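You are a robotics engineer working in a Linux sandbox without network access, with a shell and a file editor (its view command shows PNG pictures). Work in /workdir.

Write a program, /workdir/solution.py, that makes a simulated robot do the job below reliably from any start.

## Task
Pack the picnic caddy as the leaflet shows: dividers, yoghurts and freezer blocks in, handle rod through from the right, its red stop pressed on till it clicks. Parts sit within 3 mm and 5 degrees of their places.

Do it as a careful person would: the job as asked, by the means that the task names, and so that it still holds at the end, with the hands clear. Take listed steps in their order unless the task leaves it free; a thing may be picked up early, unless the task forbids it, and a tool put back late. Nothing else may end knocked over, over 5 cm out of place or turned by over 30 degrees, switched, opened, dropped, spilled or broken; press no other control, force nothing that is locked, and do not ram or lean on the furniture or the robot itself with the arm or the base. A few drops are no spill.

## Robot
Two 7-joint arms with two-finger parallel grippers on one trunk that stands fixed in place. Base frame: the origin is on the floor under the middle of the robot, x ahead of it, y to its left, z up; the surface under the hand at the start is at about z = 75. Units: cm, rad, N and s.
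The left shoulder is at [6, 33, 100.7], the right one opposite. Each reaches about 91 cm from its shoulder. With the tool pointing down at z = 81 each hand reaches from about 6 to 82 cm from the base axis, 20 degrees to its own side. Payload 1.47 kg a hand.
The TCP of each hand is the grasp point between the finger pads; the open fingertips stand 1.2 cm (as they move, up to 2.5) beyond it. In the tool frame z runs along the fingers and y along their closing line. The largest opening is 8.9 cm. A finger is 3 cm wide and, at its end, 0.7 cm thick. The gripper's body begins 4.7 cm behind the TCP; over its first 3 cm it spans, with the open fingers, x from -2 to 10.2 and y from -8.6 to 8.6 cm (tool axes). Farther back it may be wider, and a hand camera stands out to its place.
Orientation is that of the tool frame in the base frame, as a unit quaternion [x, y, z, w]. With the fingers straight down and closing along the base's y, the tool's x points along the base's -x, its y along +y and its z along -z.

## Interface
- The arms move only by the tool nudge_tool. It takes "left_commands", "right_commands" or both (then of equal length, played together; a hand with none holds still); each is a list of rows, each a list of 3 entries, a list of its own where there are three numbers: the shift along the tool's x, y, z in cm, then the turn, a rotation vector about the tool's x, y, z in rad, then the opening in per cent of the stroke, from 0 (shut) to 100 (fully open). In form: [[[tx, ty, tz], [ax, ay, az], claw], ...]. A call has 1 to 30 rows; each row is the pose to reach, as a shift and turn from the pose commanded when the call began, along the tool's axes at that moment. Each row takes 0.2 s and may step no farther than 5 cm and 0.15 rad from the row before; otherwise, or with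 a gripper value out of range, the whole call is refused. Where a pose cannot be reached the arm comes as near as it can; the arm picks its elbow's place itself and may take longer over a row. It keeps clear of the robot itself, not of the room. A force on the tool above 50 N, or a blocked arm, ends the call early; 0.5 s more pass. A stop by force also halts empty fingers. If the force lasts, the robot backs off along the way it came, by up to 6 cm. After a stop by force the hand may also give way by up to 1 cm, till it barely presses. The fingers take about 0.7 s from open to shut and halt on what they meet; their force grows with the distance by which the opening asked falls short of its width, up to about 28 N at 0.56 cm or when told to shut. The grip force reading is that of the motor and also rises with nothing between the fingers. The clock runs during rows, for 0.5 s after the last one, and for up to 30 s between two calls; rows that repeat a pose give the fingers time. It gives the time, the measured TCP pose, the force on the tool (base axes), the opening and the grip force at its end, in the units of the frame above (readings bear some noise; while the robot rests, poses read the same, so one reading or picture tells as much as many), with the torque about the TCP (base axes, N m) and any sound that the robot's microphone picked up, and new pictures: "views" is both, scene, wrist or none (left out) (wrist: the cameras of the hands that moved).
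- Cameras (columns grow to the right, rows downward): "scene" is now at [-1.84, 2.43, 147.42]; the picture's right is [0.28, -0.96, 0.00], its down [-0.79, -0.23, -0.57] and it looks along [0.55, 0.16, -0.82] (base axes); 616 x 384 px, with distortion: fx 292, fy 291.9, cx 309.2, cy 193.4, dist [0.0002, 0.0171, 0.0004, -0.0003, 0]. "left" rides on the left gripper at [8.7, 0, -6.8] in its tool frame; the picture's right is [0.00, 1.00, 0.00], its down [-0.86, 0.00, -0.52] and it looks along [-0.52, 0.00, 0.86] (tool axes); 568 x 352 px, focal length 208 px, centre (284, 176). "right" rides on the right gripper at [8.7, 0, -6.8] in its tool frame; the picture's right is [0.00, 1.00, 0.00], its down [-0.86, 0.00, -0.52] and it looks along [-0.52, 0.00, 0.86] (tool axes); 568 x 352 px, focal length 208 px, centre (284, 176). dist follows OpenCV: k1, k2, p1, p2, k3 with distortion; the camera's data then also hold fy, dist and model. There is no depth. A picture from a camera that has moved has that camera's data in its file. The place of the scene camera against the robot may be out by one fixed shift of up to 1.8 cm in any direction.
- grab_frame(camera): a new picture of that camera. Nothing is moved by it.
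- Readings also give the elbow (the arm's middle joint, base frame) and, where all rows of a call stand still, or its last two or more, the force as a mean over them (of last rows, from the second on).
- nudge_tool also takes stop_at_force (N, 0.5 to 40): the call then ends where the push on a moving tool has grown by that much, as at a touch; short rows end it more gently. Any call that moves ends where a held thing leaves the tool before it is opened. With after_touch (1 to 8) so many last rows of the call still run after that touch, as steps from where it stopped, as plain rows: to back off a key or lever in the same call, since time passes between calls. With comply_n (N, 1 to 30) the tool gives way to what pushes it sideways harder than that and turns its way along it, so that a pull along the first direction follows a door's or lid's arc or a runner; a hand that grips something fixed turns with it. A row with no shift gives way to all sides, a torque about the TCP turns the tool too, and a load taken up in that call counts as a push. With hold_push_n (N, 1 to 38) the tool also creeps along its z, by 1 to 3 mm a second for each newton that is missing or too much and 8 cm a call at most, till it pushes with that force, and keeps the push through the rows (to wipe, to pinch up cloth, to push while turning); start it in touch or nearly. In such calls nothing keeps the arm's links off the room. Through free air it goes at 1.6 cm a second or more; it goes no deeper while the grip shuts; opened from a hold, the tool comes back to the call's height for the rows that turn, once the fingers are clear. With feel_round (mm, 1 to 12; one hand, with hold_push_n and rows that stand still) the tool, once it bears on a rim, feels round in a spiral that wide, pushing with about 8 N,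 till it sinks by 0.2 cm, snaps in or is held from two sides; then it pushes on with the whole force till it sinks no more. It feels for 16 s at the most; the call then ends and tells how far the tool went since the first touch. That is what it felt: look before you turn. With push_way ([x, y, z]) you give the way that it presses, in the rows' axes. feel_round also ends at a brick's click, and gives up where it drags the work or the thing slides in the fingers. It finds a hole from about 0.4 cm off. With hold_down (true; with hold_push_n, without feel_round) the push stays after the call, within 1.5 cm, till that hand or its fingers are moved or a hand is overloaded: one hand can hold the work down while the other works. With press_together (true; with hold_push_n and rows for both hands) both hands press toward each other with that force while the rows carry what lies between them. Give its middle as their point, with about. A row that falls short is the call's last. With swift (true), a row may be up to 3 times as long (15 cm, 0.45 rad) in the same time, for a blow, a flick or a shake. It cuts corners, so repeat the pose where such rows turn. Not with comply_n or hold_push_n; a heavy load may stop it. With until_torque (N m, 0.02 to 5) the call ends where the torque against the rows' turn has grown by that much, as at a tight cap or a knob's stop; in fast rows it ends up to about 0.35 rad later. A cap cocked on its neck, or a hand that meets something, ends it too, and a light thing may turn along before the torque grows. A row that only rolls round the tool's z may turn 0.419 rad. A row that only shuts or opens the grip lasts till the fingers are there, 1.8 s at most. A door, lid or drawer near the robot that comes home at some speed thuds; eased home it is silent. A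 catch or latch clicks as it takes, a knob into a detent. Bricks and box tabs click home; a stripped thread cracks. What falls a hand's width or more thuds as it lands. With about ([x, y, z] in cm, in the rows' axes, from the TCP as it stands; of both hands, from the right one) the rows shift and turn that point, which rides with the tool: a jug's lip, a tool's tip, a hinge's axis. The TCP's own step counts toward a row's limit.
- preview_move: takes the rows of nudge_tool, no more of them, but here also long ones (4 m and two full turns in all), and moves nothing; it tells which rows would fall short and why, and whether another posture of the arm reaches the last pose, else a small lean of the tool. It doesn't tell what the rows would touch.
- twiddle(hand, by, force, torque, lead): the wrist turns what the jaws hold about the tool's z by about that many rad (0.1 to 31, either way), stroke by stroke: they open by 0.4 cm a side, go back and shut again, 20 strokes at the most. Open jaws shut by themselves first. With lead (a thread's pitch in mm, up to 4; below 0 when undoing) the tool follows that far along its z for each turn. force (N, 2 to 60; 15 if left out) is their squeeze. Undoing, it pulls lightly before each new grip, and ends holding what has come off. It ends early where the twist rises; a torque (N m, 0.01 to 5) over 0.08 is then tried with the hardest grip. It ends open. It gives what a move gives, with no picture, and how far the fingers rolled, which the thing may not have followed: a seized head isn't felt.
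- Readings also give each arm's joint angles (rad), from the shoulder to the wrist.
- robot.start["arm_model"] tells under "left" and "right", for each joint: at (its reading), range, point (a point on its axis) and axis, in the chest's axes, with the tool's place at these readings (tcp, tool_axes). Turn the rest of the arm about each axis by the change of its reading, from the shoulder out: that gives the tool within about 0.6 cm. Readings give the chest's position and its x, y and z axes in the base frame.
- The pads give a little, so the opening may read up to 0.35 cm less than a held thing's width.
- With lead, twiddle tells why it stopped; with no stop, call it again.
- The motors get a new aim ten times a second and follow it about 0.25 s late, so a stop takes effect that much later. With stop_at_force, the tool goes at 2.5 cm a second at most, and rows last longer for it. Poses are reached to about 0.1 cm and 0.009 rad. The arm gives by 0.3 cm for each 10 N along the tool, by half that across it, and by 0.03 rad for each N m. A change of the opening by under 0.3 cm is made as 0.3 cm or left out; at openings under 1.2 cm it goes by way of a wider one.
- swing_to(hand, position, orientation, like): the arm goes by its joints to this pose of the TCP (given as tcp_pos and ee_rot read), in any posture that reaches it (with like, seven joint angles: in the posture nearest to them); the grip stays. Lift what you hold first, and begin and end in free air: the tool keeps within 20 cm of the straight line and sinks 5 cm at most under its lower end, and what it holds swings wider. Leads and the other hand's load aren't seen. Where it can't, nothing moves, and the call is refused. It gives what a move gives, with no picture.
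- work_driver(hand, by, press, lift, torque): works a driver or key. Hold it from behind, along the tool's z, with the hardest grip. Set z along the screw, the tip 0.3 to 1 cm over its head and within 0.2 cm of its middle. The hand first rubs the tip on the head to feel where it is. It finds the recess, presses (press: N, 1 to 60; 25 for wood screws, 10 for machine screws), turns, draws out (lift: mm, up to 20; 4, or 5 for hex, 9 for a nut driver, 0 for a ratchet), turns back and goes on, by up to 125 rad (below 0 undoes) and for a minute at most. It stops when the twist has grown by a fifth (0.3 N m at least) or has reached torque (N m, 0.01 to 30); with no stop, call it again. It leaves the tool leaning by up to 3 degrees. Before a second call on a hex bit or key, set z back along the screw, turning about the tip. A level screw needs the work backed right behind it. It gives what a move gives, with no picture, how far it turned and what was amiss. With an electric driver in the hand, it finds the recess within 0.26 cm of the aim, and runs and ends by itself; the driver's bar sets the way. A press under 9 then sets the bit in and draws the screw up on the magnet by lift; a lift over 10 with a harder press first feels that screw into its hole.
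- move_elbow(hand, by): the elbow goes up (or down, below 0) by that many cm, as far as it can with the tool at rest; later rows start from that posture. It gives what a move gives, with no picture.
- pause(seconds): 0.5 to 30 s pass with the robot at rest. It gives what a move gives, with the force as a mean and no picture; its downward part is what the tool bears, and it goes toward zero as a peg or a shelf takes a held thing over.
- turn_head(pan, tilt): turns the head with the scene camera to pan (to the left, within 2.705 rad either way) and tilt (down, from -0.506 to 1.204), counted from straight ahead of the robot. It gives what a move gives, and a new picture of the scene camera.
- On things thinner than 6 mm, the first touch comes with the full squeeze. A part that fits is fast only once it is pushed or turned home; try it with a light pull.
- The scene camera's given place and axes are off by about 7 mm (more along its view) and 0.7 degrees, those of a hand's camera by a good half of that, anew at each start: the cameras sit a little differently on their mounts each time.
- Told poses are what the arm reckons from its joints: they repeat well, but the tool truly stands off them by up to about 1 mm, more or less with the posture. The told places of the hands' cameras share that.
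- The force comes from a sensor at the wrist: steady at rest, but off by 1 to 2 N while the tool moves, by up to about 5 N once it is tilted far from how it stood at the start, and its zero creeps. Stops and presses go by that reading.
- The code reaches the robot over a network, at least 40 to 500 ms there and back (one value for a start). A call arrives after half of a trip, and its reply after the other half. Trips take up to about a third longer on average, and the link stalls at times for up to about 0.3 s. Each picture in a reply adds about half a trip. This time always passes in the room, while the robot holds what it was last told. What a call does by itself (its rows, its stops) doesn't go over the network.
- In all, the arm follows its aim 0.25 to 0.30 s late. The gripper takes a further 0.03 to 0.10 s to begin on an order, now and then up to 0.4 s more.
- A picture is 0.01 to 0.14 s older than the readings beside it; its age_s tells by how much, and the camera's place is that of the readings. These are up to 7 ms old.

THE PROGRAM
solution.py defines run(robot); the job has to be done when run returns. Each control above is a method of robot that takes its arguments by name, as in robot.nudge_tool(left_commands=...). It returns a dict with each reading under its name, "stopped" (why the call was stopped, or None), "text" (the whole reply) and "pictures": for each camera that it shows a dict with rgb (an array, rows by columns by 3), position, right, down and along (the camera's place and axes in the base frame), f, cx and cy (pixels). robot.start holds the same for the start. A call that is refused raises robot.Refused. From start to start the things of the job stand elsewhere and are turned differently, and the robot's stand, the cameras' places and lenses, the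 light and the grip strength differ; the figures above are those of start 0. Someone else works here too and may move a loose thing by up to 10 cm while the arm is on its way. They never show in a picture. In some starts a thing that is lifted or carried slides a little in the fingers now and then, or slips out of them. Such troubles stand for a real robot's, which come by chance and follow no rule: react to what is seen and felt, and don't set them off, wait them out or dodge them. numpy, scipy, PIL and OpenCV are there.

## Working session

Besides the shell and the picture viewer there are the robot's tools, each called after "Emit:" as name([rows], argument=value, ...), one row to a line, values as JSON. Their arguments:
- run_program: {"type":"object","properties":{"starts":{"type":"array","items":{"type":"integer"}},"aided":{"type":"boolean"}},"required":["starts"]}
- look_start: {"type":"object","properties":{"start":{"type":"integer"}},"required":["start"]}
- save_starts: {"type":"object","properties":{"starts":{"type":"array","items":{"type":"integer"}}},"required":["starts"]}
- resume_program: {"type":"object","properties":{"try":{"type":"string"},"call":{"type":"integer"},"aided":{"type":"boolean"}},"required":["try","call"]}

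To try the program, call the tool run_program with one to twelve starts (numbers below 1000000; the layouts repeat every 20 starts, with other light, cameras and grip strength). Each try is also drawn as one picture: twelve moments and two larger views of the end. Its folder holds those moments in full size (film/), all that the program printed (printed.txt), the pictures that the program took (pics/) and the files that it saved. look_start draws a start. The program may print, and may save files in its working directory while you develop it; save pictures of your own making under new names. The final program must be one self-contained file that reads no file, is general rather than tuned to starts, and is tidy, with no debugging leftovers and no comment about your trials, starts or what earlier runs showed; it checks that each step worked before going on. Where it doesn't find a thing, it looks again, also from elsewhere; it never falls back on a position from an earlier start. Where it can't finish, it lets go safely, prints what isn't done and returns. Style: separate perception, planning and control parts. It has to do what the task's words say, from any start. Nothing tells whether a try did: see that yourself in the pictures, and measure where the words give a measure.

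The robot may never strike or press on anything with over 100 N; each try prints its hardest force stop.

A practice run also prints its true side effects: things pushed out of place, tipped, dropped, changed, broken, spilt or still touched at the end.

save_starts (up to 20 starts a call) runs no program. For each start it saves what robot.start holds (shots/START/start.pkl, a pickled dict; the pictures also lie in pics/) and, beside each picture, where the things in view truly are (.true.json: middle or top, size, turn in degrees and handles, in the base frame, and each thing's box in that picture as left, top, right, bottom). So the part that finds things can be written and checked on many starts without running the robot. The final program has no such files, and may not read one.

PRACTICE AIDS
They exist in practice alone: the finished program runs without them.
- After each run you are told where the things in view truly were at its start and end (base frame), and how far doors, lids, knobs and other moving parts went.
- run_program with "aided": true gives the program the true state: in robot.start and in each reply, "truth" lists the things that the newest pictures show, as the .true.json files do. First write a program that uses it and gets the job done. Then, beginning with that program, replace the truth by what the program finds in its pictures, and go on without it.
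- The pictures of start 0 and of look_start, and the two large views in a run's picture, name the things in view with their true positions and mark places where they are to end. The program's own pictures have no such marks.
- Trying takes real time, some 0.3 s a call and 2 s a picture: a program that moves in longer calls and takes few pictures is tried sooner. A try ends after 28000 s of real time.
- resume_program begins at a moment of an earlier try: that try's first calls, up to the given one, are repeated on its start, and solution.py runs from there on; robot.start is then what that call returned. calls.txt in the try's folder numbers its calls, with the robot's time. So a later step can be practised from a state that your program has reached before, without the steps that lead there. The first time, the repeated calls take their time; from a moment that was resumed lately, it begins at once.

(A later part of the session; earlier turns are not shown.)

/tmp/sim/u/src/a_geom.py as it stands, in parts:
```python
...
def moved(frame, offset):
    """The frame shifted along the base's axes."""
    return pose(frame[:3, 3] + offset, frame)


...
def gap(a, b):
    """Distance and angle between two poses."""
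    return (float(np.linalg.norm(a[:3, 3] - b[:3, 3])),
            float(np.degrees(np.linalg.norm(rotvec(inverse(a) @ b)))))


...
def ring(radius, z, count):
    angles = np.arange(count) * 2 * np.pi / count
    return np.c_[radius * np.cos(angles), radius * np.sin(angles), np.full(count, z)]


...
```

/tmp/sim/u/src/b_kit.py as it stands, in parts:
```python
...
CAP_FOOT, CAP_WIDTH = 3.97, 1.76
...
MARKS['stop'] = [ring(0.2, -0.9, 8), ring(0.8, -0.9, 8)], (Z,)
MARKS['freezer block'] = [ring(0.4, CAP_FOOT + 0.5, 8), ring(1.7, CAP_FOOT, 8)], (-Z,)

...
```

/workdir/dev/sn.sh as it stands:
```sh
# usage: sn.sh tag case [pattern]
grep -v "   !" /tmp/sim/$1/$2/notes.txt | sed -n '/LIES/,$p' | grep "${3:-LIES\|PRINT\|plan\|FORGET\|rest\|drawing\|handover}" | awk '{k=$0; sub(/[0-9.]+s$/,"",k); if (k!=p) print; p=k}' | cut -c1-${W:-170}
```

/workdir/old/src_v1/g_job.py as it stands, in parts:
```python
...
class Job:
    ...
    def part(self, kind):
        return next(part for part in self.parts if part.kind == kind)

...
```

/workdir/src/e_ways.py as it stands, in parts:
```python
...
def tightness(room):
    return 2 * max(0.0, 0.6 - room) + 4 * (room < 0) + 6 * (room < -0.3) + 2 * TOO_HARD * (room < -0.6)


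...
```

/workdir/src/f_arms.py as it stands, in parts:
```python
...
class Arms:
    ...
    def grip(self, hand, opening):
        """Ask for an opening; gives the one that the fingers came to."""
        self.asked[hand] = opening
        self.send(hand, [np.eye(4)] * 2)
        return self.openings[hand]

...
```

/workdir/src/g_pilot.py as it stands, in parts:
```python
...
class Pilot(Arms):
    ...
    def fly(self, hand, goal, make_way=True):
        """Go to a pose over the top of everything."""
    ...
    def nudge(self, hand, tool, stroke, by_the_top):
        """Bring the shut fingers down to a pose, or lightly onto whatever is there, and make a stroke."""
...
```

```bash
cd /workdir && export OMP_NUM_THREADS=1 OPENBLAS_NUM_THREADS=1 && python - <<'E'
import sys; sys.path.insert(0,'dev'); from ed import F
with F('src/b_kit.py') as f: f.sub("[ring(0.4, CAP_FOOT + 0.5, 8), ring(1.7, CAP_FOOT, 8)]","[ring(0.4, CAP_FOOT, 8), ring(1.7, CAP_FOOT, 8)]")
E
cat /tmp/sim/u/out.txt | cut -c1-200; bash dev/sn.sh u 15 | head -30; bash dev/sn.sh u 38 | head -30
```

```text
15 FAIL L18 s13 stop | table [-12.1   2.6   1.1] tilt 90 | troubles 8 calls 140 F11 180s ['stop']
1019 FAIL L6 s13 stop | table [-14.7   7.6   1.1] tilt 90 | troubles 8 calls 160 F11 216s ['stop']
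38 FAIL L4 s3 long divider | table [-13.4  10.1   1.1] tilt 91 | troubles 8 calls 126 F23 49s ['long divider']
1025 ok L14 s4 freezer block | R tray [37.8  0.1  5.4] tilt 40 | troubles 2 calls 88 F7 57s 
1059 FAIL L12 s4 freezer block | table [13.1 16.8  2.2] tilt 90 | troubles 1 calls 151 F3 54s ['freezer block']
18 FAIL L17 s1 short divider | table [-12.9   2.6   2.2] tilt 27 | troubles 9 calls 203 F5 359s ['short divider']
50 20 LIES table [-12.1   2.6   1.1] tilt 90
50 20 FORGET stop [53.47 32.29 94.71]
62 39   rest stop  [51.12 28.6  76.21] [ 0.75 -0.66 -0.01] 1.0
62 39   plan stop 37.21 left [51.12 28.6  76.21] tool z [-0.51 -0.57 -0.64] grip [-1.09  1.3   0.9 ] yaw 139 open 4.0 1.1s
62 39   plan stop 13.36 left [51.12 28.6  76.21] tool z [ 0.37 -0.5  -0.78] grip [-1.8   0.32 -1.9 ] yaw -38 open 4.0 4.0s
62 39   drawing stop 2.81 left [54.39 31.   79.55] [-12.3    0.15   0.  ] False 6.6s
67 51 PRINT stop: the left hand fell short by 8.6 cm (the force on the tool changed by as much as was asked)
71 52 FORGET stop [51.12 28.6  76.21]
79 67   rest stop  [51.08 28.59 76.23] [ 0.73 -0.68 -0.03] 0.97
79 67   plan stop 37.51 left [51.08 28.59 76.23] tool z [-0.53 -0.54 -0.65] grip [-1.09  1.3   0.9 ] yaw 138 open 4.0 1.0s
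79 67   plan stop 13.32 left [51.08 28.59 76.23] tool z [ 0.35 -0.5  -0.79] grip [-1.8   0.32 -1.9 ] yaw -39 open 4.0 4.3s
79 67   drawing stop 2.84 left [54.36 31.   79.56] [-12.3    0.15   0.  ] False 7.1s
84 79 PRINT stop: the left hand fell short by 8.6 cm (the force on the tool changed by as much as was asked)
88 80 FORGET stop [51.08 28.59 76.23]
96 95   rest stop  [51.08 28.59 76.22] [ 0.74 -0.67 -0.02] 0.99
96 95   plan stop 37.42 left [51.08 28.59 76.22] tool z [-0.52 -0.55 -0.65] grip [-1.09  1.3   0.9 ] yaw 138 open 4.0 1.0s
96 95   plan stop 13.33 left [51.08 28.59 76.22] tool z [ 0.35 -0.5  -0.79] grip [-1.8   0.32 -1.9 ] yaw -39 open 4.0 4.4s
96 95   drawing stop 2.82 left [54.36 31.   79.55] [-12.3    0.15   0.  ] False 7.0s
101 107 PRINT stop: the left hand fell short by 8.6 cm (the force on the tool changed by as much as was asked)
105 108 FORGET stop [51.08 28.59 76.22]
113 123   rest stop  [51.09 28.59 76.21] [ 0.74 -0.67 -0.02] 0.99
113 123   plan stop 37.28 left [51.09 28.59 76.21] tool z [-0.52 -0.56 -0.65] grip [-1.09  1.3   0.9 ] yaw 138 open 4.0 1.1s
113 123   plan stop 13.34 left [51.09 28.59 76.21] tool z [ 0.36 -0.5  -0.79] grip [-1.8   0.32 -1.9 ] yaw -39 open 4.0 4.3s
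113 123   drawing stop 2.81 left [54.37 31.   79.55] [-12.3    0.15   0.  ] False 6.9s
118 135 PRINT stop: the left hand fell short by 8.7 cm (the force on the tool changed by as much as was asked)
122 136 FORGET stop [51.09 28.59 76.21]
130 151   rest stop  [51.08 28.59 76.2 ] [ 0.74 -0.67 -0.02] 0.99
130 151   plan stop 37.39 left [51.08 28.59 76.2 ] tool z [-0.52 -0.55 -0.65] grip [-1.09  1.3   0.9 ] yaw 138 open 4.0 1.0s
130 151   plan stop 13.34 left [51.08 28.59 76.2 ] tool z [ 0.36 -0.5  -0.79] grip [-1.8   0.32 -1.9 ] yaw -39 open 4.0 4.1s
130 151   drawing stop 2.8 left [54.36 30.99 79.54] [-12.3    0.15   0.  ] False 6.8s
50 16 LIES table [-13.4  10.1   1.1] tilt 91
50 16 FORGET long divider [59.76 32.71 95.  ]
62 34   rest long divider  [63.95 36.94 76.2 ] [-0.78 -0.62 -0.03] 1.0
62 34   plan long divider 3.52 left [63.95 36.94 76.2 ] tool z [-0.02  0.07 -1.  ] grip [ 2.84 -1.14  0.  ] yaw 128 open 6.5 1.3s
71 54   handover 9.47 [-0.41 -0.65  0.65] [-3.45  0.    3.68] [ 0.41  0.   -0.91] 0.6s
75 65 PRINT put in the long divider: the long divider met something on its way down
79 67   handover 9.46 [-0.41 -0.65  0.65] [-3.45  0.    3.68] [ 0.41  0.   -0.91] 0.6s
83 77 PRINT put in the long divider: the long divider met something on its way down
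87 79   handover 9.47 [-0.41 -0.65  0.65] [-3.45  0.    3.68] [ 0.41  0.   -0.91] 0.6s
91 88 PRINT put in the long divider: the long divider met something on its way down
95 90   handover 9.47 [-0.41 -0.65  0.65] [-3.45  0.    3.68] [ 0.41  0.   -0.91] 0.6s
120 127 PRINT put in the long divider: the right hand fell short by 0.9 cm (the force on the tool changed by as much as was asked)
135 137 PRINT put in the long divider: the right hand fell short by 0.8 cm (the force on the tool changed by as much as was asked)
149 146 PRINT put in the long divider: the right hand fell short by 0.9 cm (the force on the tool changed by as much as was asked)
163 156 PRINT put in the long divider: the right hand fell short by 0.9 cm (the force on the tool changed by as much as was asked)
```

```bash
cd /workdir && cat src/g_pilot.py
```

```text
# ======================================================================================
# Control: moving over the table, looking and handling
# ======================================================================================

class Pilot(Arms):
    """Moves the hands and what they hold over the table, and keeps the table's state up to date."""

    def __init__(self, robot, table):
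        super().__init__(robot)
        self.table = table

    def view(self, camera, pictures):
        return View(camera, pictures[camera], self.table.mounts[camera], self.tools, self.openings, self.elbows)

    def look(self, *cameras):
        return [self.view(camera, self.robot.grab_frame(camera=camera)['pictures']) for camera in cameras]

    def glance(self, pan):
        """Turn the head, and look down at the table."""
        self.note(self.robot.turn_head(pan=pan, tilt=0.96))
        return self.look('scene')

    def extent(self, hand):
        return extent(hand, self.tools, self.openings[hand], self.table.bodies)

    def above(self, hand, goal):
        """The lowest pose over a goal that is clear of everything."""
        return Skyline(self.table.obstacles()).over(goal, self.extent(hand))

    def rise(self, hand):
        goal = self.above(hand, self.tools[hand])
        if gap(goal, self.tools[hand])[0] > 0.3:
            self.go(hand, goal)

    def nearness(self, hand, tool):
        """The cost of a pose for how little room it leaves the other arm."""
        return max(0.0, 5 - gap_between(limbs(hand, tool, self.openings[hand]), self.limbs(OTHER[hand]))) / 3

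    def crowded(self, hand, poses):
        """Whether a path would bring the arm, or what it holds, too near the other arm."""
        part, others, frames = self.table.held_by(hand), self.limbs(OTHER[hand]), [self.tools[hand], *poses]
        series = [[gap_between(limbs(hand, frame, self.openings[hand]), others) for frame in frames]]
        if part:
            series.append([gap_between(as_balls(apply(frame @ part.pose, part.shape.skeleton)), others)
                           for frame in frames])
        return any(min(gaps) < min(0.5, gaps[0] - 0.3) for gaps in series)

    def route(self, hand, goal):
        """The straightest path to a spot over a pose that keeps clear of the other arm, if there is any.

        If the arm reaches high enough, it also clears a caddy that has been moved since it was last seen.
        """
        table, start, points = self.table, self.tools[hand], self.extent(hand)
        away = unit(((start + goal) / 2 - self.tools[OTHER[hand]])[:3, 3] * [1, 1, 0])
        for leeway in ([Body('leeway', table.caddy.pose)], []):
            skyline = Skyline(table.obstacles() + leeway)
            top = skyline.over(goal, points)
            for bulge in (0, 5, 10) if table.held_by(OTHER[hand]) else (0,):
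                poses = flight(start, top, self.turning(hand, goal), points, skyline, bulge * away)
                reached = not leeway or max(stretch(hand, frame) for frame in poses) < LONGEST_STRETCH
                if reached and not self.crowded(hand, poses + line(top, goal, 3)):
                    return poses
            if reached:
                break
        return None

    def cross(self, hand, goal, make_way):
        """Go to a spot over a pose; the other hand makes way if it is free."""
        poses = self.route(hand, goal)
        for aside in (0, 9, 18):
            if not poses and make_way and not self.table.held_by(OTHER[hand]):
                self.park(OTHER[hand], aside, False)
                poses = self.route(hand, goal)
        if not poses:
            raise Trouble('the arms are in each other\'s way')
        self.travel(hand, poses)
        self.check_hold(hand)

    def fly(self, hand, goal, make_way=True):
        """Go to a pose over the top of everything."""
        if self.wound_up(hand):
            self.cross(hand, parking_pose(self.table, hand, 0), make_way)
            self.unwind(hand)
        self.cross(hand, goal, make_way)
        self.land(hand, goal)
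        self.check_hold(hand)

    def park(self, hand, aside=0, make_way=True):
        """Bring a hand up and out to its own side, or by so much farther."""
        goal = parking_pose(self.table, hand, aside)
        if ((goal - self.tools[hand])[:3, 3] * [-(aside > 0), SIDES[hand], 1]).max() > 3:
            self.fly(hand, goal, make_way)

    def watch(self, hand, eye, target):
        """Bring a hand's camera to an eye point and aim it at a target, both in the caddy's frame."""
        options = [(cost + effort(hand, tool, 0) + self.nearness(hand, tool), tool)
                   for cost, tool in outlooks(*apply(self.table.caddy.pose, [eye, target]))]
        tool = cheapest(options, lambda tool: 0 if self.route(hand, tool) else 0.5)[1]
        if gap(self.tools[hand], tool)[0] > 1.5:
            self.fly(hand, tool)

    def circle(self, hand, first, last, variation=0):
        """Four views in four directions, from over a line of spots; variations look from higher up and askew."""
        stations = list(zip((50, 140, 230, 310), (12, 0, 12, 0), np.linspace(first, last, 4)))
        views = []
        for roll, pitch, (x, y, _) in stations[::1 if self.state[f'{hand}_joint angles'][6] < 0 else -1]:
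            spot = (max(x, 42), y, TABLE_TOP + 24 + 6 * (variation % 2))
            yaw = bearing(hand, spot) + SIDES[hand] * (roll + 15 * (variation % 3) * np.sign(180 - roll))
            self.fly(hand, self.above(hand, within_reach(hand, pointing(spot, yaw, pitch))))
            views += self.look(hand)
        return views

    def check_hold(self, hand):
        part = self.table.held_by(hand)
        if part and not self.holds(hand):
            raise Trouble(f'the {part.kind} slipped out of the {hand} hand')

    def squeeze(self, hand, kind, expected):
        """Grip a part, a yoghurt no harder than it needs; tells whether it is there with about that width."""
        for opening in (expected - np.array([0.33, 0.63, 0.93]) if 'yoghurt' in kind else [0]):
            if self.grip(hand, opening) - opening > 0.17:
                return -0.6 < self.openings[hand] - expected < 0.4
        return False

    def close_on(self, way, out):
        """With the hand open before a part: go round it, from the given side, and grip it.

        Where the fingertips have to go low, they feel for the floor first.
        """
        hand, part, grip, opening = way
        goal, expected = part.at(self.tools) @ grip, width(part.kind, grip)
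        self.go(hand, moved(goal, (overreach(way, self.tools, out) + 0.7) * out))
        growth = fingertip(expected) - fingertip(opening)
        low = apply(goal, fingertip(expected) * Z)[2] < floor_under(goal, self.table.trays) + 0.25
        if self.feel(hand, moved(goal, -(growth + 0.5) * low * out), *((4, 0.1) if low else (7, 0.4))):
            if (self.tools[hand] - goal)[:3, 3] @ out > 0.35:
                raise Trouble(f'the fingers met something on their way to the {part.kind}')
            self.go(hand, moved(self.tools[hand], (growth + 0.08) * out))
        if not self.squeeze(hand, part.kind, expected):
            self.grip(hand, opening)
            raise Trouble(f'the {part.kind} is not between the fingers')
        frame = inverse(self.tools[hand]) @ part.at(self.tools)
        part.pose, part.carrier = moved(frame, -(frame @ grip)[1, 3] * Y), hand

    def pick(self, way, lift=2.5):
        hand, part, grip, opening = way
        out = upward(part.at() @ grip)
        self.rise(hand)
        self.grip(hand, opening)
        try:
            self.fly(hand, moved(part.at() @ grip, (overreach(way, self.tools, out) + 1.8) * out))
            self.table.track(self.look(hand), *filter(None, [part.carrier, part]))
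            part.origin = part.at()
            self.close_on(way, out)
        except Trouble:
            part.doubts += 1
            self.table.failed_grips.append(part.at() @ grip)
            raise
        self.go(hand, moved(self.tools[hand], lift * Z), 0.8)
        self.check_hold(hand)

    def nudge(self, hand, tool, stroke, by_the_top):
        """Bring the shut fingers down to a pose, or lightly onto whatever is there, and make a stroke."""
        self.park(OTHER[hand])
        self.grip(hand, 0)
        self.fly(hand, moved(tool, 2 * Z))
        touched = self.feel(hand, moved(tool, -1.2 * by_the_top * Z), 3, 0.1)
        pressing = {'hold_push_n': 4, 'push_way': (-tool[2, :3]).tolist()} if touched else {}
        self.follow(hand, line(self.tools[hand], moved(self.tools[hand], stroke), 0.4), stop_at_force=12, **pressing)
        self.go(hand, moved(self.tools[hand], 3 * Z), 0.5)

    def take_over(self, part, hand, grip, distance=1.3):
        """Take a part that the other hand holds, after a look from a distance; that hand lets go and draws back."""
        giver, way = part.carrier, Way(hand, part, grip, width(part.kind, grip) + 1.9)
        goal = part.at(self.tools) @ grip
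        self.grip(hand, way.opening)
        self.fly(hand, goal @ shift(z=-overreach(way, self.tools, -goal[:3, 2]) - distance))
        self.table.track(self.look(*HANDS), part)
        self.close_on(way, -goal[:3, 2])
        self.grip(giver, self.openings[giver] + 1.9)
        self.go(giver, self.tools[giver] @ shift(z=-4 if part.kind == 'rod' else -6))

    def let_go(self, part, opening=None, away=None):
        hand, grip = part.carrier, inverse(part.pose)
        way = Way(hand, part, grip, opening or release_opening(part.kind, grip))
        self.table.rest(part, part.at(self.tools))
        self.grip(hand, way.opening)
        self.go(hand, moved(self.tools[hand], (overreach(way, self.tools, Z) + 1.8) * Z if away is None else away), 1.0)

    def holding(self, part, place):
        """The tool pose that has a held part at a pose in the caddy's frame."""
        return self.table.caddy.pose @ place @ inverse(part.pose)

    def located(self, part):
        return inverse(self.table.caddy.pose) @ part.at(self.tools)

    def align(self, part, place, across, tolerance, tries):
        """Bring a held part to a pose in the caddy's frame by eye, minding two of the caddy's axes."""
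        corners = box(*zip(part.shape.low, part.shape.high))
        self.raise_elbow(part.carrier)
        for _ in range(tries):
            self.table.track(self.look(*HANDS), self.table.caddy, part)
            error = np.abs(apply(self.located(part), corners) - apply(place, corners))
            if error[:, across].max() < tolerance and error.max() < 0.3:
                return
            self.go(part.carrier, self.holding(part, place), 1.0, stop_at_force=20)

    def set_down(self, part, frame):
        """Lower a held part onto whatever bears it at a pose in the base frame."""
        hand, goal = part.carrier, frame @ inverse(part.pose)
        self.go(hand, moved(goal, (self.tools[hand][2, 3] - goal[2, 3]) * Z), 1.0)
        early = self.tools[hand][2, 3] > goal[2, 3] + 1.3 and self.feel(hand, moved(goal, 1.0 * Z), 5, 0.5)
        if not early:
            self.feel(hand, moved(goal, -1.0 * Z), 4, 0.12)
        if self.tools[hand][2, 3] - goal[2, 3] > 2.0:
            raise Trouble(f'the {part.kind} met something on its way down')
        part.pose = inverse(self.tools[hand]) @ frame

    def put_down(self, part, frame):
        """Carry a held part to a pose; one that is in doubt may have swung down in the fingers, and goes high."""
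        hand, sag = part.carrier, 0.0
        if part.doubts:
            sag = 0.8 * np.abs(apply(part.pose, part.shape.skeleton)[:, 0]).max()
            self.go(hand, raised(hand, self.tools[hand], sag))
        self.fly(hand, raised(hand, self.above(hand, frame @ inverse(part.pose)), sag))
        self.set_down(part, frame)
        self.let_go(part)
```

```bash
cd /workdir && cat src/e_ways.py
```

```text
# ======================================================================================
# Planning: grips
# ======================================================================================

Way = namedtuple('Way', 'hand part grip opening')
Nudge = namedtuple('Nudge', 'hand tool stroke by_the_top')
AWKWARD, TOO_HARD = 5.0, 10.0
LEAST_OPENING = 1.25
SLANTS = (-12, 12, -24, 24)
ELBOW_ROOM = 37


def spins(kind):
    """The turns about its upright that leave a part the same."""
    return range(0, 360, 180 if 'divider' in kind else 90 if kind == 'freezer block' else 10)


def all_round(kind, options):
    return [(cost, turn(Z, yaw) @ grip) for cost, grip in options for yaw in spins(kind)]


def top_grips(kind, pitches):
    """Tool poses in the frame of a divider, yoghurt or block that take it by its top, as it goes in.

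    Each has a cost, which is higher where it is shallow, off the middle or slanted.
    """
    if 'divider' in kind:
        heights = (0, -0.7), (0.6, 0.5), (2.0, 1.3)
        offsets = [(0, 0), (1, -2.2), (1, 2.2)] if 'short' in kind else [(0, -2.84), (0, 2.84)]
    elif kind == 'freezer block':
        heights, offsets = ((0, 1.0), (0.6, 2.0), (0.9, 2.7)), [(0, 0)]
    else:
        heights, offsets = ((0, 1.8), (0.4, 2.6), (0.9, 3.5)), [(0, 0), (0.2, -0.6), (0.2, 0.6)]
    back = shift(z=1 - fingertip(WIDTHS[kind]))
    grips = [(shallow + aside + abs(pitch) / 30, pointing((offset, 0, height + 1), 0, pitch) @ back)
             for pitch, (shallow, height), (aside, offset) in product(pitches, heights, offsets)]
    if kind == 'freezer block' and 0 in pitches:
        grips.append((3.0, pointing((0, 0, CAP_FOOT + 0.2 + fingertip(CAP_WIDTH)), 0)))
    return grips


def side_grips(kind):
    """Grips, with their costs, for a fallen part: they leave its top to the other hand, or let the stop be tipped."""
    if 'divider' in kind:
        stations = list(zip((0, 0.4, 0.6, 0.7), (3.9, 2.0, 1.0, 0) if 'short' in kind else (2.84, 8.5, 6.0, 0)))
        depths = (0, 1.2), (0.4, 0.6), (1.6, 0.15)
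        tilts = [(tilt, DIVIDER_HEIGHT / 2 * np.sin(np.radians(abs(tilt)))) for tilt in range(-36, 37, 12)]
        frames = [(shallow + aside + abs(tilt) / 25, shift(side * x) @ turn(X, 90 + tilt) @ shift(z=-depth - dip))
                  for (aside, x), side, (tilt, dip), (shallow, depth) in product(stations, (-1, 1), tilts, depths)]
        frames += [(1, shift(side * (SHAPES[kind].high[0] - inset), 0, 1.2) @ turn(Y, side * 50) @ shift(z=-0.8))
                   for side, inset in product((-1, 1), (0.6, 1.5))]
    elif kind == 'stop':
        frames = [(1, turn(Y, pitch) @ shift(z=-0.25)) for pitch in (0, 25, 65, 90, 115)]
        frames += [(0, shift(-0.18, 0, -0.33) @ turn(Y, 128))]
    else:
        frames = [(shallow + abs(z + 0.8) / 3 + abs(pitch - 90) / 100, shift(z=z) @ turn(Y, pitch) @ shift(z=-depth))
                  for z, pitch, (shallow, depth) in product((-0.8, -2.2, 1.0), (90, 115, 140), ((0, 1.5), (0.5, 0.7)))]
    frames = [(cost + 1, frame @ TOOL_DOWN @ turn(Z, roll)) for cost, frame in frames for roll in (0, 180)]
    return [(cost, frame @ shift(z=-fingertip(width(kind, frame)))) for cost, frame in frames]


def rod_grip(hand, along, depth=1.2, pitch=0):
    fingertips = turn(Y, -90) @ pointing((along, 0, 0), 180 * (hand == 'right'), pitch)
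    return fingertips @ shift(z=depth - fingertip(WIDTHS['rod']))


def rod_grips(hand, stations):
    """Grips on the rod at stations along it, the first of them the best; the wrist may lean to its own side."""
    return [(0.3 * index + cost, rod_grip(hand, along, depth, pitch)) for index, along in enumerate(stations)
            for cost, depth, pitch in ((0, 1.2, 0), (0.8, 0.55, 0), (0.5, 0.8, 16))]


def working_grips(kind):
    """For each hand, the grips with which the rod can be threaded or handed on, or the stop be put on.

    Those leave the stop's open end free: slanted for one that stands, square for one that lies.
    """
    if kind == 'rod':
        return {'right': rod_grips('right', (5.5, 7.5, 10, 4)),
                'left': [(cost + 0.3, grip) for cost, grip in rod_grips('left', (-4.5, -6.5, -9, -3))]}
    square = pointing((fingertip(WIDTHS['stop']) - 0.85, 0, 0.9), 0, -90)
    return {'left': all_round('stop', [(0, pointing((0.74, 0, 2.4), 0, -45)), (1, square)])}


def any_grips(kind):
    """For each hand, the grips that will do to lift a part."""
    if kind == 'rod':
        return {hand: rod_grips(hand, (0.5, -3, 4)) for hand in HANDS}
    grips = side_grips(kind) + top_grips(kind, () if kind == 'stop' else (0, -24, 24))
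    return dict.fromkeys(HANDS, all_round(kind, grips))


def width(kind, grip):
    """How wide a part is between the pads; a divider may be taken across its edges, and a block by its cap."""
    if 'divider' in kind and abs(grip[2, 1]) > 0.5:
        return np.abs(grip[1:3, 1]) @ (DIVIDER_THICKNESS, DIVIDER_HEIGHT)
    by_the_cap = kind == 'freezer block' and apply(grip, fingertip(CAP_WIDTH) * Z)[2] > CAP_FOOT
    return CAP_WIDTH if by_the_cap else WIDTHS[kind]


def release_opening(kind, grip):
    return max(LEAST_OPENING, width(kind, grip) + 0.45)


def overreach(way, tools, out):
    """How far the fingers of a grip lie beyond the part's near side, seen from a direction."""
    pads = apply(way.grip, np.vstack(gripper_corners(way.opening)[:2]))
    points = way.part.shape.skeleton
    points = points[np.abs(apply(inverse(way.grip), points)[:, 0]) < 4]
    out = out @ way.part.at(tools)[:3, :3]
    return float((points @ out).max() - (pads @ out).min())


def effort(hand, tool, rise):
    """The cost of reaching a pose and the one that far above it; the other arm's side costs extra."""
    most = max(strain(hand, tool), strain(hand, moved(tool, rise * Z)))
    return most + TOO_HARD * (most > 1) + max(0.0, -SIDES[hand] * tool[1, 3] - 10) / 40


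def tightness(room):
    return 2 * max(0.0, 0.6 - room) + 4 * (room < 0) + 6 * (room < -0.3) + 2 * TOO_HARD * (room < -0.6)


def approach(table, part, grip):
    """The cost of the room round a grip, and the opening to come down with.

    Nothing else may get between the fingers. A grip costs more if it has failed, or if the camera won't see the part.
    """
    tool, shut, options = part.at() @ grip, width(part.kind, grip), []
    obstacles = table.obstacles(part)
    for cost, margin in ((0, 1.7), (0.3, 1.0), (0.6, 0.6)):
        opening = max(LEAST_OPENING, shut + margin)
        options.append((cost + tightness(room_for(tool, opening, obstacles)), opening))
        if options[-1][0] < cost + 0.3:
            break
    cost, opening = min(options)
    others = [other for other in obstacles if other in table.parts and other.carrier is None]
    trapped = others and clearance(gripper_shape(round(shut, 1)), tool, others) < -0.1
    tried = sum(gap(tool, failed)[0] < 1.2 and np.abs((tool * failed)[:3, :3].sum(0)).min() > 0.97
                for failed in table.failed_grips)
    back = inverse(table.caddy.pose)
    unseen = table.caddy.shape.blocks(apply(back @ moved(tool, 4 * Z), CAMERA_PLACE),
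                                      apply(back @ part.at(), filling(part.shape, 30))).mean() > 0.7
    return cost + 2 * TOO_HARD * bool(trapped) + 2 * (tried + unseen), opening


def delivery_effort(table, hand, kind, end):
    """The cost of reaching a pose at the caddy; it is best seen with the camera over the caddy's middle."""
    outward = (end - table.caddy.pose)[:3, 3] * [1, 1, 0]
    by_a_gable = kind == 'long divider' or abs(outward @ table.caddy.pose[:3, 0]) > 7
    return effort(hand, end, 17 if by_a_gable else 12) + 0.1 * (1 + unit(outward) @ end[:3, 0])


def plan_pick(table, parts, targets, pitches=(0,)):
    """The cost of the best way to take one of the parts to one of the target poses, and that way."""
    kind, options = parts[0].kind, []
    for hand in HANDS:
        for cost, grip in all_round(kind, top_grips(kind, pitches)):
            picks = sorted((effort(hand, part.at() @ grip, 10), index) for index, part in enumerate(parts))
            options += [(cost + delivery_effort(table, hand, kind, target @ grip), picks, hand, grip, target)
                        for target in targets]
    least, best = np.inf, None
    for cost, picks, hand, grip, target in sorted(options, key=lambda option: option[0] + option[1][0][0]):
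        if cost + picks[0][0] >= least:
            break
        cost += tightness(room_for(target @ grip, release_opening(kind, grip), table.obstacles(*parts)))
        for pick, index in picks:
            if cost + pick < least:
                more, opening = approach(table, parts[index], grip)
                if cost + pick + more < least:
                    least, best = cost + pick + more, Way(hand, parts[index], grip, opening)
    if least > 1.6 and pitches == (0,):
        return min((least, best), plan_pick(table, parts, targets, SLANTS), key=lambda option: option[0])
    return least, best


def cheapest(options, surcharge):
    """The least total of some (cost, option) pairs, and that option; a surcharge is worked out only as needed."""
    least, best = np.inf, None
    for cost, option in sorted(options, key=lambda pair: pair[0])[:800]:
        if cost >= least:
            break
        total = cost + surcharge(option)
        if total < least:
            least, best = total, option
    return least, best


def plan_lift(table, parts, choices):
    """The cost of the best way to take up one of the parts however it lies, and that way.

    choices maps each hand to the grips that it may use.
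    """
    options = []
    for part, hand in product(parts, choices):
        for cost, grip in choices[hand]:
            tool = part.at() @ grip
            if tool[2, 2] < -0.6:
                slant = abs(tool[2, 0]) * (part.kind != 'stop') + 3 * abs(tool[2, 1])
                options.append((cost + slant + effort(hand, tool, 12), (hand, part, grip)))
    cost, best = cheapest(options, lambda option: approach(table, *option[1:])[0])
    return cost, best and Way(*best, approach(table, *best[1:])[1])


def giving_grips(table, part, place):
    """For each hand, the grips on a part that it will pass on; they cost more if the other can hardly put it in."""
    choices = {}
    for hand, grips in any_grips(part.kind).items():
        onward = min(plan_delivery(table, OTHER[hand], part, place, grip)[0] for _, grip in top_grips(part.kind, (0,)))
        choices[hand] = [(cost + min(onward, 3) / 2, grip) for cost, grip in grips]
    return choices


def plan_fetch(table, parts, place):
    """The cost of the best way to take up one of the parts for a place in the caddy, and that way.

    Parts that have strayed into the caddy go first, and fallen ones last, when there is more room round them.
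    """
    def rank(part):
        return part.carrier is None, part.at()[2, 2] < 0.97, floor_under(part.at(), table.trays)

    kind, plans = parts[0].kind, []
    for level in sorted(set(map(rank, parts))):
        group = [part for part in parts if rank(part) == level]
        if not level[1]:
            targets = [table.caddy.pose @ place @ turn(Z, yaw) for yaw in ((0, 180) if 'divider' in kind else (0,))]
            plans.append(plan_pick(table, group, targets))
        if level[1] or 'divider' in kind and plans[-1][0] > AWKWARD:
            plans.append(plan_lift(table, group, giving_grips(table, group[0], place)))
        if plans[-1][0] < AWKWARD:
            break
    return min(plans, key=lambda plan: plan[0])


def plan_clearing(table, part):
    """The cost of the best way to lift one of a part's close neighbours, the nearest first, and that way.

    The rod and the stop, which need special grips, may be lifted themselves with any other.
    """
    plans = [(np.inf, None)]
    for other in table.parts:
        movable = part.kind in ('rod', 'stop') if other is part else not other.carrier
        room = max(0.0, clearance(part.shape, part.at(), [other], 2.5)) if movable else np.inf
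        if room < 2.5:
            cost, way = plan_lift(table, [other], any_grips(other.kind))
            plans.append((cost + 2 * room, way))
    return min(plans, key=lambda plan: plan[0])


def confinement(shape, frame, obstacles):
    """How closely a shape at a pose is hemmed in; 1 for each body that it touches."""
    return sum((1 - clearance(shape, frame, [body], 6) / 6) ** 2 for body in obstacles if body.kind != 'tray')


def strokes(table, part, rolls):
    """Level strokes that would bring a fallen part more into the open, the best first: with a cost, and its roll.

    What rolls under the fingers goes half as far as they do, and soon gets out from under them.
    """
    frame, obstacles, found = part.at(), table.obstacles(part), []
    across = np.cross(Z, frame[:3, 2]) * rolls
    for yaw, length in product(yaw_of(table.caddy.pose) + np.arange(0, 360, 45), (3, 5, 8, 11, 14, 20)):
        stroke = length * turn(Z, yaw)[:3, 0]
        rolled = stroke @ across / 2
        path = [moved(frame, share * (stroke - rolled * across)) for share in np.linspace(0, 1, 6)]
        gaps = [clearance(part.shape, moved(spot, 0.3 * Z), obstacles, 0) for spot in path]
        before, after = (confinement(part.shape, spot, obstacles) for spot in (path[0], path[-1]))
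        inboard = (inverse(table.frame) @ path[-1])[1, 3] > 4 - TABLE_FRONT
        if abs(rolled) < 2.7 and min(gaps) > gaps[0] - 0.15 and after < 0.8 * before and inboard:
            found.append((2 * after / before + length / 20, stroke, abs(rolled)))
    return sorted(found, key=lambda option: option[0])


def touches(spot, along):
    """Tool poses, each with a cost, whose shut fingers touch a spot from above, with their width along a direction."""
    for facing, (axis, slant) in product((0, 180), [(X, 0), *product((X, Y), (20, -20, 40, -40))]):
        tool = pointing((0, 0, 0), heading(along) + facing) @ turn(axis, slant)
        pads = apply(tool, np.vstack(gripper_corners(0)[:2]))
        yield abs(slant) / 40, moved(tool, spot - pads[pads[:, 2] < pads[:, 2].min() + 0.01].mean(0))


def nudges(table, part):
    """Costs, poses and strokes with which shut fingers draw a part by its top, or sweep it along from behind."""
    frame = part.at()
    plumb = frame[:3, 3] + np.outer(np.arange(0, 6, 0.1), Z)
    top = plumb[part.shape.depth(apply(inverse(frame), plumb)) < 0.1][-1]
    for cost, stroke, rolled in strokes(table, part, bool(part.shape.profile)):
        for slant, tool in touches(top - 0.4 * rolled * unit(stroke), stroke):
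            if not slant or rolled < 0.7 * part.shape.high[0]:
                yield cost + slant, tool, stroke, True
    foot = np.r_[frame[:2, 3], floor_under(frame, table.trays)]
    for cost, stroke, _ in strokes(table, part, False)[:3]:
        ahead, across = unit(stroke), np.cross(Z, unit(stroke))
        rear = (((apply(frame, part.shape.skeleton) - foot) @ ahead).min() - 2.0) * ahead
        for spot, aside in product((foot + 0.5 * Z, 0.3 * foot + 0.7 * top), range(-2, 3)):
            for slant, tool in touches(spot + rear + aside * across, across):
                off = abs((apply(tool, fingertip(0) * Z) - foot) @ across)
                if off < 1.3:
                    yield cost + slant + 0.4 * (off + spot[2] - foot[2]), tool, stroke + 1.3 * ahead, False


def plan_nudge(table, part):
    """The cost of the best way to nudge a fallen part into the open, and that way."""
    def surcharge(nudge):
        room = room_for(nudge.tool, 0, table.obstacles(*[part] * nudge.by_the_top))
        for share in (0.25, 0.5, 0.75, 1) if room > -0.6 else ():
            room = min(room, room_for(moved(nudge.tool, share * nudge.stroke), 0, table.obstacles(part)))
        return tightness(room)

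    if part.carrier or stands(part.at()) and part.kind != 'stop':
        return np.inf, None
    return cheapest([(cost + effort(hand, tool, 12), Nudge(hand, tool, *rest))
                     for (cost, tool, *rest), hand in product(nudges(table, part), HANDS)], surcharge)


def plan_delivery(table, hand, part, place, grip):
    """The cost of putting a part in its place with a grip, and that place, turned to suit the hand.

    A yoghurt or block is turned only if need be.
    """
    opening, obstacles = release_opening(part.kind, grip), table.obstacles(part)
    places = [(0.7 * (yaw > 0 and 'divider' not in part.kind), place @ turn(Z, yaw)) for yaw in spins(part.kind)]
    options = [(cost + delivery_effort(table, hand, part.kind, table.caddy.pose @ place @ grip), place)
               for cost, place in places]
    return cheapest(options, lambda place: tightness(room_for(table.caddy.pose @ place @ grip, opening, obstacles)))


def meeting_point(table):
    """Where the hands pass things to each other: over the caddy, or nearer the robot's middle."""
    y = table.caddy.pose[1, 3]
    return apply(table.caddy.pose, (2 + y - np.clip(y, -15, 15), -4, 20))


def plan_handover(table, part, place):
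    """For a part that is held by its side: the cost, the pose to hold it out in, and the other hand's grip on its top.

    The hands lean apart equally, each to its own side.
    """
    giver, taker, held = part.carrier, OTHER[part.carrier], inverse(part.pose)
    giving, taking = round(width(part.kind, held) + 1.9, 1), round(WIDTHS[part.kind] + 1.9, 1)

    def meeting(grip):
        up, side = unit(-grip[:3, 2] - held[:3, 2]), SIDES[giver] * unit(grip[:3, 2] - held[:3, 2])
        attitude = pose(matrix=np.array([np.cross(side, up), side, up]))
        frames = {swing: shift(*meeting_point(table)) @ turn(Z, swing) @ attitude for swing in (0, -25, 25, -50, 50)}
        return min(((abs(swing) / 100 + effort(giver, frame @ held, 4) + effort(taker, frame @ grip, 4), frame)
                    for swing, frame in frames.items()), key=lambda option: option[0])

    def surcharge(grip):
        room = min(separation(gripper_shape(taking), gripper_shape(giving), part.pose @ grip @ shift(z=-back), 1.5)
                   for back in (0, 2, 4))
        cost, frame = meeting(grip)
        arms = gap_between(limbs(giver, frame @ held, giving), limbs(taker, frame @ grip @ shift(z=-6.5), taking))
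        return cost + tightness(room - 0.4) + tightness(arms - 1)

    options = [(cost + plan_delivery(table, taker, part, place, grip)[0], grip)
               for cost, grip in top_grips(part.kind, (0, *SLANTS))]
    cost, grip = cheapest(all_round(part.kind, options), surcharge)
    return cost, meeting(grip)[1], grip


def plan_setting_aside(table, part):
    """The cost and the pose of the best free spot for a held part that both hands reach.

    The part stands or lies on its side, as suits the grip. A spot on a tray, or far from the edge, is better.
    """
    hand, held, span = part.carrier, inverse(part.pose), table.half_gap - 4
    spots = [(0.3 - y / 8, table.frame @ shift(x, y)) for y in (-8, -5, -2, 2) for x in np.linspace(-span, span, 7)]
    spots += [(0, table.trays[1].pose @ shift(x, y, TRAY_FLOOR)) for x in (-11.4, -7.6, -3.8) for y in (-4.6, 0, 4.6)]
    spots += [(0, table.trays[0].pose @ shift(5.5, -2.2, TRAY_FLOOR))] * (part.kind == 'stop')
    stable = [np.eye(4)] + [turn(X, 90) @ turn(Z, yaw) for yaw in spins(part.kind)]
    attitude = at_rest(part.shape, min(stable, key=lambda frame: (frame @ held)[2, 2]))
    options = []
    for (cost, spot), yaw in product(spots, range(0, 360, 90)):
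        frame = spot @ turn(Z, yaw) @ attitude
        onward = pointing(frame[:3, 3] + 4 * Z, bearing(OTHER[hand], frame[:3, 3]) + 180)
        cost += 0.5 * (yaw > 0) + effort(hand, frame @ held, 10) + effort(OTHER[hand], onward, 10) * stands(attitude)
        options.append((cost, frame))

    def surcharge(frame):
        cost = (tightness(clearance(part.shape, frame, table.obstacles(*table.trays), 3.0) - 2.0)
                + tightness(clearance(part.shape, moved(frame, 0.1 * Z), table.trays) * 6)
                + tightness(room_for(frame @ held, release_opening(part.kind, held), table.obstacles()) + 0.5))
        if cost < TOO_HARD and part.kind in ('rod', 'stop'):
            cost += plan_lift(table, [Body(part.kind, frame)], working_grips(part.kind))[0] / 2
        return cost

    return cheapest(options, surcharge)


def probing(kind):
    """Slight changes of a divider's aim, the least first: along it, and across it at either end."""
    def size(offset):
        along, a, b = offset
        return 1.2 * abs(along) + max(abs(a), abs(b)) + abs(a - b) / 2

    offsets = sorted(product((0, -0.07, 0.07), repeat=3), key=size)
    return [flat(along, (a + b) / 2, 0, np.degrees((b - a) / (2 * SHAPES[kind].high[0]))) for along, a, b in offsets]


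def square_place(table):
    """Where the caddy is best worked on: label to the robot, clear of the trays and the leaflet, not too near."""
    x, y = (inverse(table.frame) @ table.caddy.pose)[:2, 3]
    slack = max(0.0, table.half_gap - CADDY_HALF_LENGTH - 2.5)
    return table.frame @ shift(np.clip(x, -slack, slack), max(np.clip(y, 3, 5), ELBOW_ROOM + 2.5 - table.frame[0, 3]))


def stands_square(table):
    here = inverse(table.frame) @ table.caddy.pose
    return (abs(yaw_of(here)) < 6 and abs(here[0, 3]) < table.half_gap - CADDY_HALF_LENGTH
            and -2 < here[1, 3] < 11.5 and table.caddy.pose[0, 3] > ELBOW_ROOM)


def plan_turn(table, goal, lift):
    """The best way to carry the caddy by a wall to a pose, and its poses on the way."""
    caddy, obstacles = table.caddy, table.obstacles(table.caddy, *table.trays)
    here, there = (inverse(table.frame) @ frame for frame in (caddy.pose, goal))
    least = wrap(yaw_of(there) - yaw_of(here))
    options = []
    for sweep in (least, least - np.sign(least) * 360):
        pivot = np.array([0, min(there[1, 3], 6.0)]) if abs(sweep) > 25 else there[:2, 3]
        stations = np.vstack([np.linspace([*here[:2, 3], 0], [*pivot, 0], 5),
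                              np.linspace([*pivot, 0], [*pivot, sweep], 2 + int(abs(sweep) / 5)),
                              np.linspace([*pivot, sweep], [*there[:2, 3], sweep], 5)])
        poses = [table.frame @ flat(x, y, lift, yaw_of(here) + yaw) for x, y, yaw in stations]
        cost = abs(sweep) / 360 + tightness(min(clearance(caddy.shape, frame, obstacles) for frame in poses[::2]))
        for hand in HANDS:
            for wall in (FRONT, BACK):
                for yaw in (0, 180):
                    grip = pointing((0, wall * (CADDY_HALF_WIDTH - WIDTHS['caddy'] / 2), WALL_TOP - 0.3), yaw)
                    reach = max(effort(hand, frame @ grip, 12) for frame in poses[::2])
                    options.append((cost + reach + 3 * bool(table.held_by(hand)), Way(hand, caddy, grip, 3.0), poses))
    return min(options, key=lambda option: option[0])
```

```bash
cd /workdir && grep -n "def room_for" -A22 src/e_plan.py; grep -n "def upward" -A8 src/*.py; grep -n "def land" -A14 src/f_arms.py; sed -n 60,68p /tmp/sim/u/15/log.txt; grep "   !" /tmp/sim/u/15/notes.txt | head
```

```text
132:def room_for(tool, opening, obstacles):
133-    """The gripper's least gap from the obstacles and the table, on its way down to a pose.
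134-
135-    Open fingers go the last of the way along their pads.
136-    """
137-    shape, out = gripper_shape(round(opening, 1)), upward(tool) if opening else Z
138-    offsets = [rise * out for rise in (0, 1.5)] + [3.5 * out + rise * Z for rise in (0, 2.5, 5.5, 8.5, 12)]
139-    above_table = apply(tool, shape.skeleton)[:, 2].min() - TABLE_TOP
140-    return min(above_table, *(clearance(shape, moved(tool, offset), obstacles) for offset in offsets))
141-
142-
143-class Skyline:
144-    """The height that a hand and its load have to keep over each spot of the table."""
145-
146-    CELL, CORNER, SIZE = 0.5, np.array([-20.0, -110.0]), (280, 440)
147-    SIDEWAYS, ABOVE = 2.0, 1.8
148-    LEAST = TABLE_TOP + 10.3  # a yoghurt may have been put anywhere
149-
150-    def __init__(self, obstacles):
151-        solids = [apply(body.at(), corners) for body in obstacles for corners in body.shape.corners]
152-        heights = np.zeros(self.SIZE, 'f4')
153-        for corners in sorted(solids, key=lambda corners: corners[:, 2].max()):
154-            outline = cv2.convexHull(self.cells(corners)[:, ::-1].astype(np.int32))
src/e_plan.py:127:def upward(tool):
src/e_plan.py-128-    """The most nearly upward direction in which the pads can slide off what lies between them."""
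src/e_plan.py-129-    return unit(Z - tool[2, 1] * tool[:3, 1])
src/e_plan.py-130-
src/e_plan.py-131-
src/e_plan.py-132-def room_for(tool, opening, obstacles):
src/e_plan.py-133-    """The gripper's least gap from the obstacles and the table, on its way down to a pose.
src/e_plan.py-134-
src/e_plan.py-135-    Open fingers go the last of the way along their pads.
63:    def land(self, hand, goal):
64-        """Go down to a pose, ready to stop at anything that has been put in the way."""
65-        if np.greater(gap(self.tools[hand], goal), (0.3, 1)).any():
66-            self.go(hand, goal, 1.0, stop_at_force=10)
67-
68-    def arrive(self, hand, goal, stopped, slack=1):
69-        distance, angle = gap(self.tools[hand], goal)
70-        if stopped or distance > slack or angle > 4 * slack:
71-            raise Trouble(f'the {hand} hand fell short by {distance:.1f} cm ({stopped or "out of reach"})')
72-
73-    def feel(self, hand, goal, force, step=0.15):
74-        """Move in a straight line till the push has grown by the force; tells whether it did."""
75-        held = self.holds(hand)
76-        stopped = self.follow(hand, line(self.tools[hand], goal, step), stop_at_force=force)
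77-        if held and not self.holds(hand) or stopped and 'force' not in stopped:
101 nudge_tool 107.2 {'stop_at_force': 10} ('L', 15, [54.4, 31.08, 90.2], [18.0, 36.1, 127.8], [0, 0, 0], np.float64(0.979), -0.12, [0.4, 0.1, 0.7]) STOP
102 nudge_tool 108.4 {} ('L', 4, [54.39, 31.07, 94.66], [16.3, 35.8, 128.5], [0, 0, 0], np.float64(1.034), -0.12, [0.0, 0.0, 0.0]) 
103 grab_frame 108.4 {'camera': 'scene'} 
104 grab_frame 108.4 {'camera': 'left'} 
105 grab_frame 108.4 {'camera': 'right'} 
106 nudge_tool 111.5 {} ('L', 14, [51.08, 28.59, 99.0], [9.2, 32.7, 130.3], [0, 0, 0], np.float64(2.269), -0.12, [0.0, 0.0, 0.0]) 
107 grab_frame 111.5 {'camera': 'left'} 
108 nudge_tool 115.1 {} ('L', 16, [51.08, 28.59, 99.0], [12.6, 32.9, 129.8], [0, 0, 0], np.float64(0.758), -0.12, [0.0, 0.0, 0.0]) 
109 grab_frame 115.1 {'camera': 'left'} 
```

```bash
cd /workdir && export OMP_NUM_THREADS=1 OPENBLAS_NUM_THREADS=1 && python - <<'E'
import sys; sys.path.insert(0,'dev'); from ed import F
with F('src/e_ways.py') as f:
    f.sub('''    tried = sum(gap(tool, failed)[0] < 1.2 and np.abs((tool * failed)[:3, :3].sum(0)).min() > 0.97
                for failed in table.failed_grips)
''','')
    f.sub("2 * (tried + unseen), opening","2 * (failures(table, tool) + unseen), opening")
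    f.sub('''def approach(table, part, grip):''','''def failures(table, tool):
    """How often about this tool pose has been tried in vain."""
    return sum(gap(tool, failed)[0] < 1.2 and np.abs((tool * failed)[:3, :3].sum(0)).min() > 0.97
               for failed in table.failed_poses)


def approach(table, part, grip):''')
    f.sub("        return tightness(room)\n\n    if part.carrier","        return tightness(room) + 2 * failures(table, nudge.tool)\n\n    if part.carrier")
with F('src/g_pilot.py') as f:
    f.sub("failed_grips","failed_poses")
    f.sub('''        self.grip(hand, 0)
        self.fly(hand, moved(tool, 2 * Z))
''','''        self.grip(hand, 0)
        self.table.failed_poses.append(tool)  # unless the part gets away from here
        self.fly(hand, moved(tool, 2 * Z))
''')
with F('src/d_table.py') as f: f.sub("failed_grips","failed_poses")
E
grep -rn failed_grips dev src; timeout 570 bash dev/batch.sh v 15 1019 1059 18 5013 5014; cut -c1-200 /tmp/sim/v/out.txt
```

```text
15 FAIL L18 s13 stop | table [-12.1   2.6   1.1] tilt 90 | troubles 8 calls 126 F11 191s ['stop']
1019 FAIL L6 s13 stop | table [-14.7   7.6   1.1] tilt 90 | troubles 8 calls 142 F11 225s ['stop']
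1059 ok L12 s4 freezer block | table [13.1 16.8  2.2] tilt 90 | troubles 1 calls 139 F3 59s 
5013 ok L5 s13 stop | R tray [19.1 -0.5  1.6] tilt 90 | troubles 1 calls 63 F4 39s 
5014 ok L8 s13 stop | R tray [20.1 -0.4  1.5] tilt 90 | troubles 1 calls 62 F4 36s 
```

```bash
cd /workdir && bash dev/sn.sh v 15 "PRINT\|drawing" | head -30; bash dev/sn.sh v 1019 "PRINT\|drawing"| head; python dev/views.py /tmp/sim/v/15 60 71 3 0.8; grep -n "def gripper_corners" -A28 src/b_kit.py; grep -n "def clearance" -B14 -A14 src/e_plan.py
```

```text
62 39   drawing stop 2.81 left [54.39 31.   79.55] [-12.3    0.15   0.  ] False 7.7s
67 51 PRINT stop: the left hand fell short by 8.6 cm (the force on the tool changed by as much as was asked)
79 67   drawing stop 4.84 left [54.36 31.   79.56] [-12.3    0.15   0.  ] False 9.7s
84 79 PRINT stop: the left hand fell short by 8.6 cm (the force on the tool changed by as much as was asked)
96 95   drawing stop 6.82 left [54.36 31.   79.55] [-12.3    0.15   0.  ] False 9.1s
101 107 PRINT stop: the left hand fell short by 8.6 cm (the force on the tool changed by as much as was asked)
113 123   drawing stop 7.4 left [54.35 30.   78.36] [-12.3    0.15   0.  ] False 8.3s
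118 135 PRINT stop: the left hand fell short by 10.7 cm (the force on the tool changed by as much as was asked)
130 151   drawing stop 8.81 left [54.36 31.   79.55] [-12.3    0.15   0.  ] False 8.3s
135 163 PRINT stop: the left hand fell short by 8.7 cm (the force on the tool changed by as much as was asked)
147 179   drawing stop 9.41 left [54.35 30.   78.36] [-12.3    0.15   0.  ] False 8.4s
152 191 PRINT stop: the left hand fell short by 10.7 cm (the force on the tool changed by as much as was asked)
164 207   drawing stop 10.81 left [54.37 31.   79.55] [-12.3    0.15   0.  ] False 9.8s
164 207 PRINT stop: there is no way to take the stop
62 39   drawing stop 3.55 left [53.73 16.83 79.53] [-15.3   -0.13   0.  ] False 12.3s
71 70 PRINT stop: room had to be made round the stop
83 86   drawing stop 5.51 left [53.76 16.83 79.56] [-15.3   -0.13   0.  ] False 12.4s
92 117 PRINT stop: room had to be made round the stop
104 133   drawing stop 3.77 left [47.31 16.62 79.19] [12.3  0.1  0. ] False 13.2s
109 146 PRINT stop: the left hand fell short by 9.4 cm (the force on the tool changed by as much as was asked)
121 161   drawing stop 5.77 left [47.3  16.61 79.19] [12.3  0.1  0. ] False 13.7s
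126 173 PRINT stop: the left hand fell short by 9.4 cm (the force on the tool changed by as much as was asked)
138 189   drawing stop 7.52 left [53.75 16.83 79.55] [-15.3   -0.13   0.  ] False 10.8s
147 220 PRINT stop: room had to be made round the stop
140:def gripper_corners(opening):
141-    """The gripper in its tool frame: the two pads first, the camera last."""
142-    half, tip = opening / 2, fingertip(opening)
143-    knuckle, knuckle_z = np.interp(opening, (0, 2.5, 5.2, 8.9), (5.1, 5.9, 6.9, 8.3)), -3.7 - 0.35 * opening
144-    pads, links = [], []
145-    for s in (-1, 1):
146-        pads.append(box((-PAD_HALF_WIDTH, PAD_HALF_WIDTH), (s * half, s * (half + PAD_THICKNESS)),
147-                        (tip - PAD_LENGTH, tip)))
148-        links.append(box((-0.85, 0.85), (s * (half + 0.3), s * (half + 1.3)), (tip - 4.5, tip - 1.0)))
149-        outline = [(half + 0.3, tip - 3.8), (half + 1.7, tip - 3.8), (knuckle, knuckle_z),
150-                   (4.5, -8.5), (1.5, -8.5), (0.9 + 0.3 * half, -4.7)]
151-        links.append([(x, s * y, z) for y, z in outline for x in (-1.3, 1.3)])
152-    body = np.vstack([box((-2.3, 2.9), (-5, 5), (-4.7,)), box((-3.6, 3.6), (-5, 5), (-11, -16))])
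153-    return pads + links + [body, box((-5.5, -2), (-2, 2), (-7.5, -12)), box((6.5, 10.2), (-2, 2), (-6.2, -9.5))]
154-
155-
156-WRIST = box((-4.5, 4.5), (-4.5, 4.5), (-16, -28))
157-
158-
159-@lru_cache(None)
160-def gripper_shape(opening):
161-    """The gripper with the wrist behind it."""
162-    return Shape(gripper_corners(opening) + [WRIST], 0.5)
163-
164-
165-def arm_solids(tool, opening, elbow, with_camera):
166-    """A gripper and the forearm that leads to it, in the tool frame."""
167-    forearm = np.vstack([joint + box(*[(-6, 6)] * 3) for joint in (-25 * Z, apply(inverse(tool), elbow))])
168-    return Solids(gripper_corners(opening)[:None if with_camera else -1] + [WRIST, forearm])
108-    return np.vstack([gripper_shape(round(opening, 1)).skeleton, *held])
109-
110-
111-def separation(a, b, relative, limit):
112-    """The gap between two shapes, counted up to a limit; relative is the first one's pose in the other's frame."""
113-    least = limit
114-    for shape, other, transform in ((a, b, relative), (b, a, inverse(relative))):
115-        points = apply(transform, shape.skeleton)
116-        points = points[((points > other.low - limit) & (points < other.high + limit)).all(1)]
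117-        if len(points):
118-            least = min(least, float(other.depth(points).min()))
119-    return least
120-
121-
122:def clearance(shape, frame, obstacles, limit=1.5):
123-    """The gap between a shape at a pose and some resting bodies, counted up to a limit."""
124-    return min(separation(shape, body.shape, inverse(body.at()) @ frame, limit) for body in obstacles)
125-
126-
127-def upward(tool):
128-    """The most nearly upward direction in which the pads can slide off what lies between them."""
129-    return unit(Z - tool[2, 1] * tool[:3, 1])
130-
131-
132-def room_for(tool, opening, obstacles):
133-    """The gripper's least gap from the obstacles and the table, on its way down to a pose.
134-
135-    Open fingers go the last of the way along their pads.
136-    """
```

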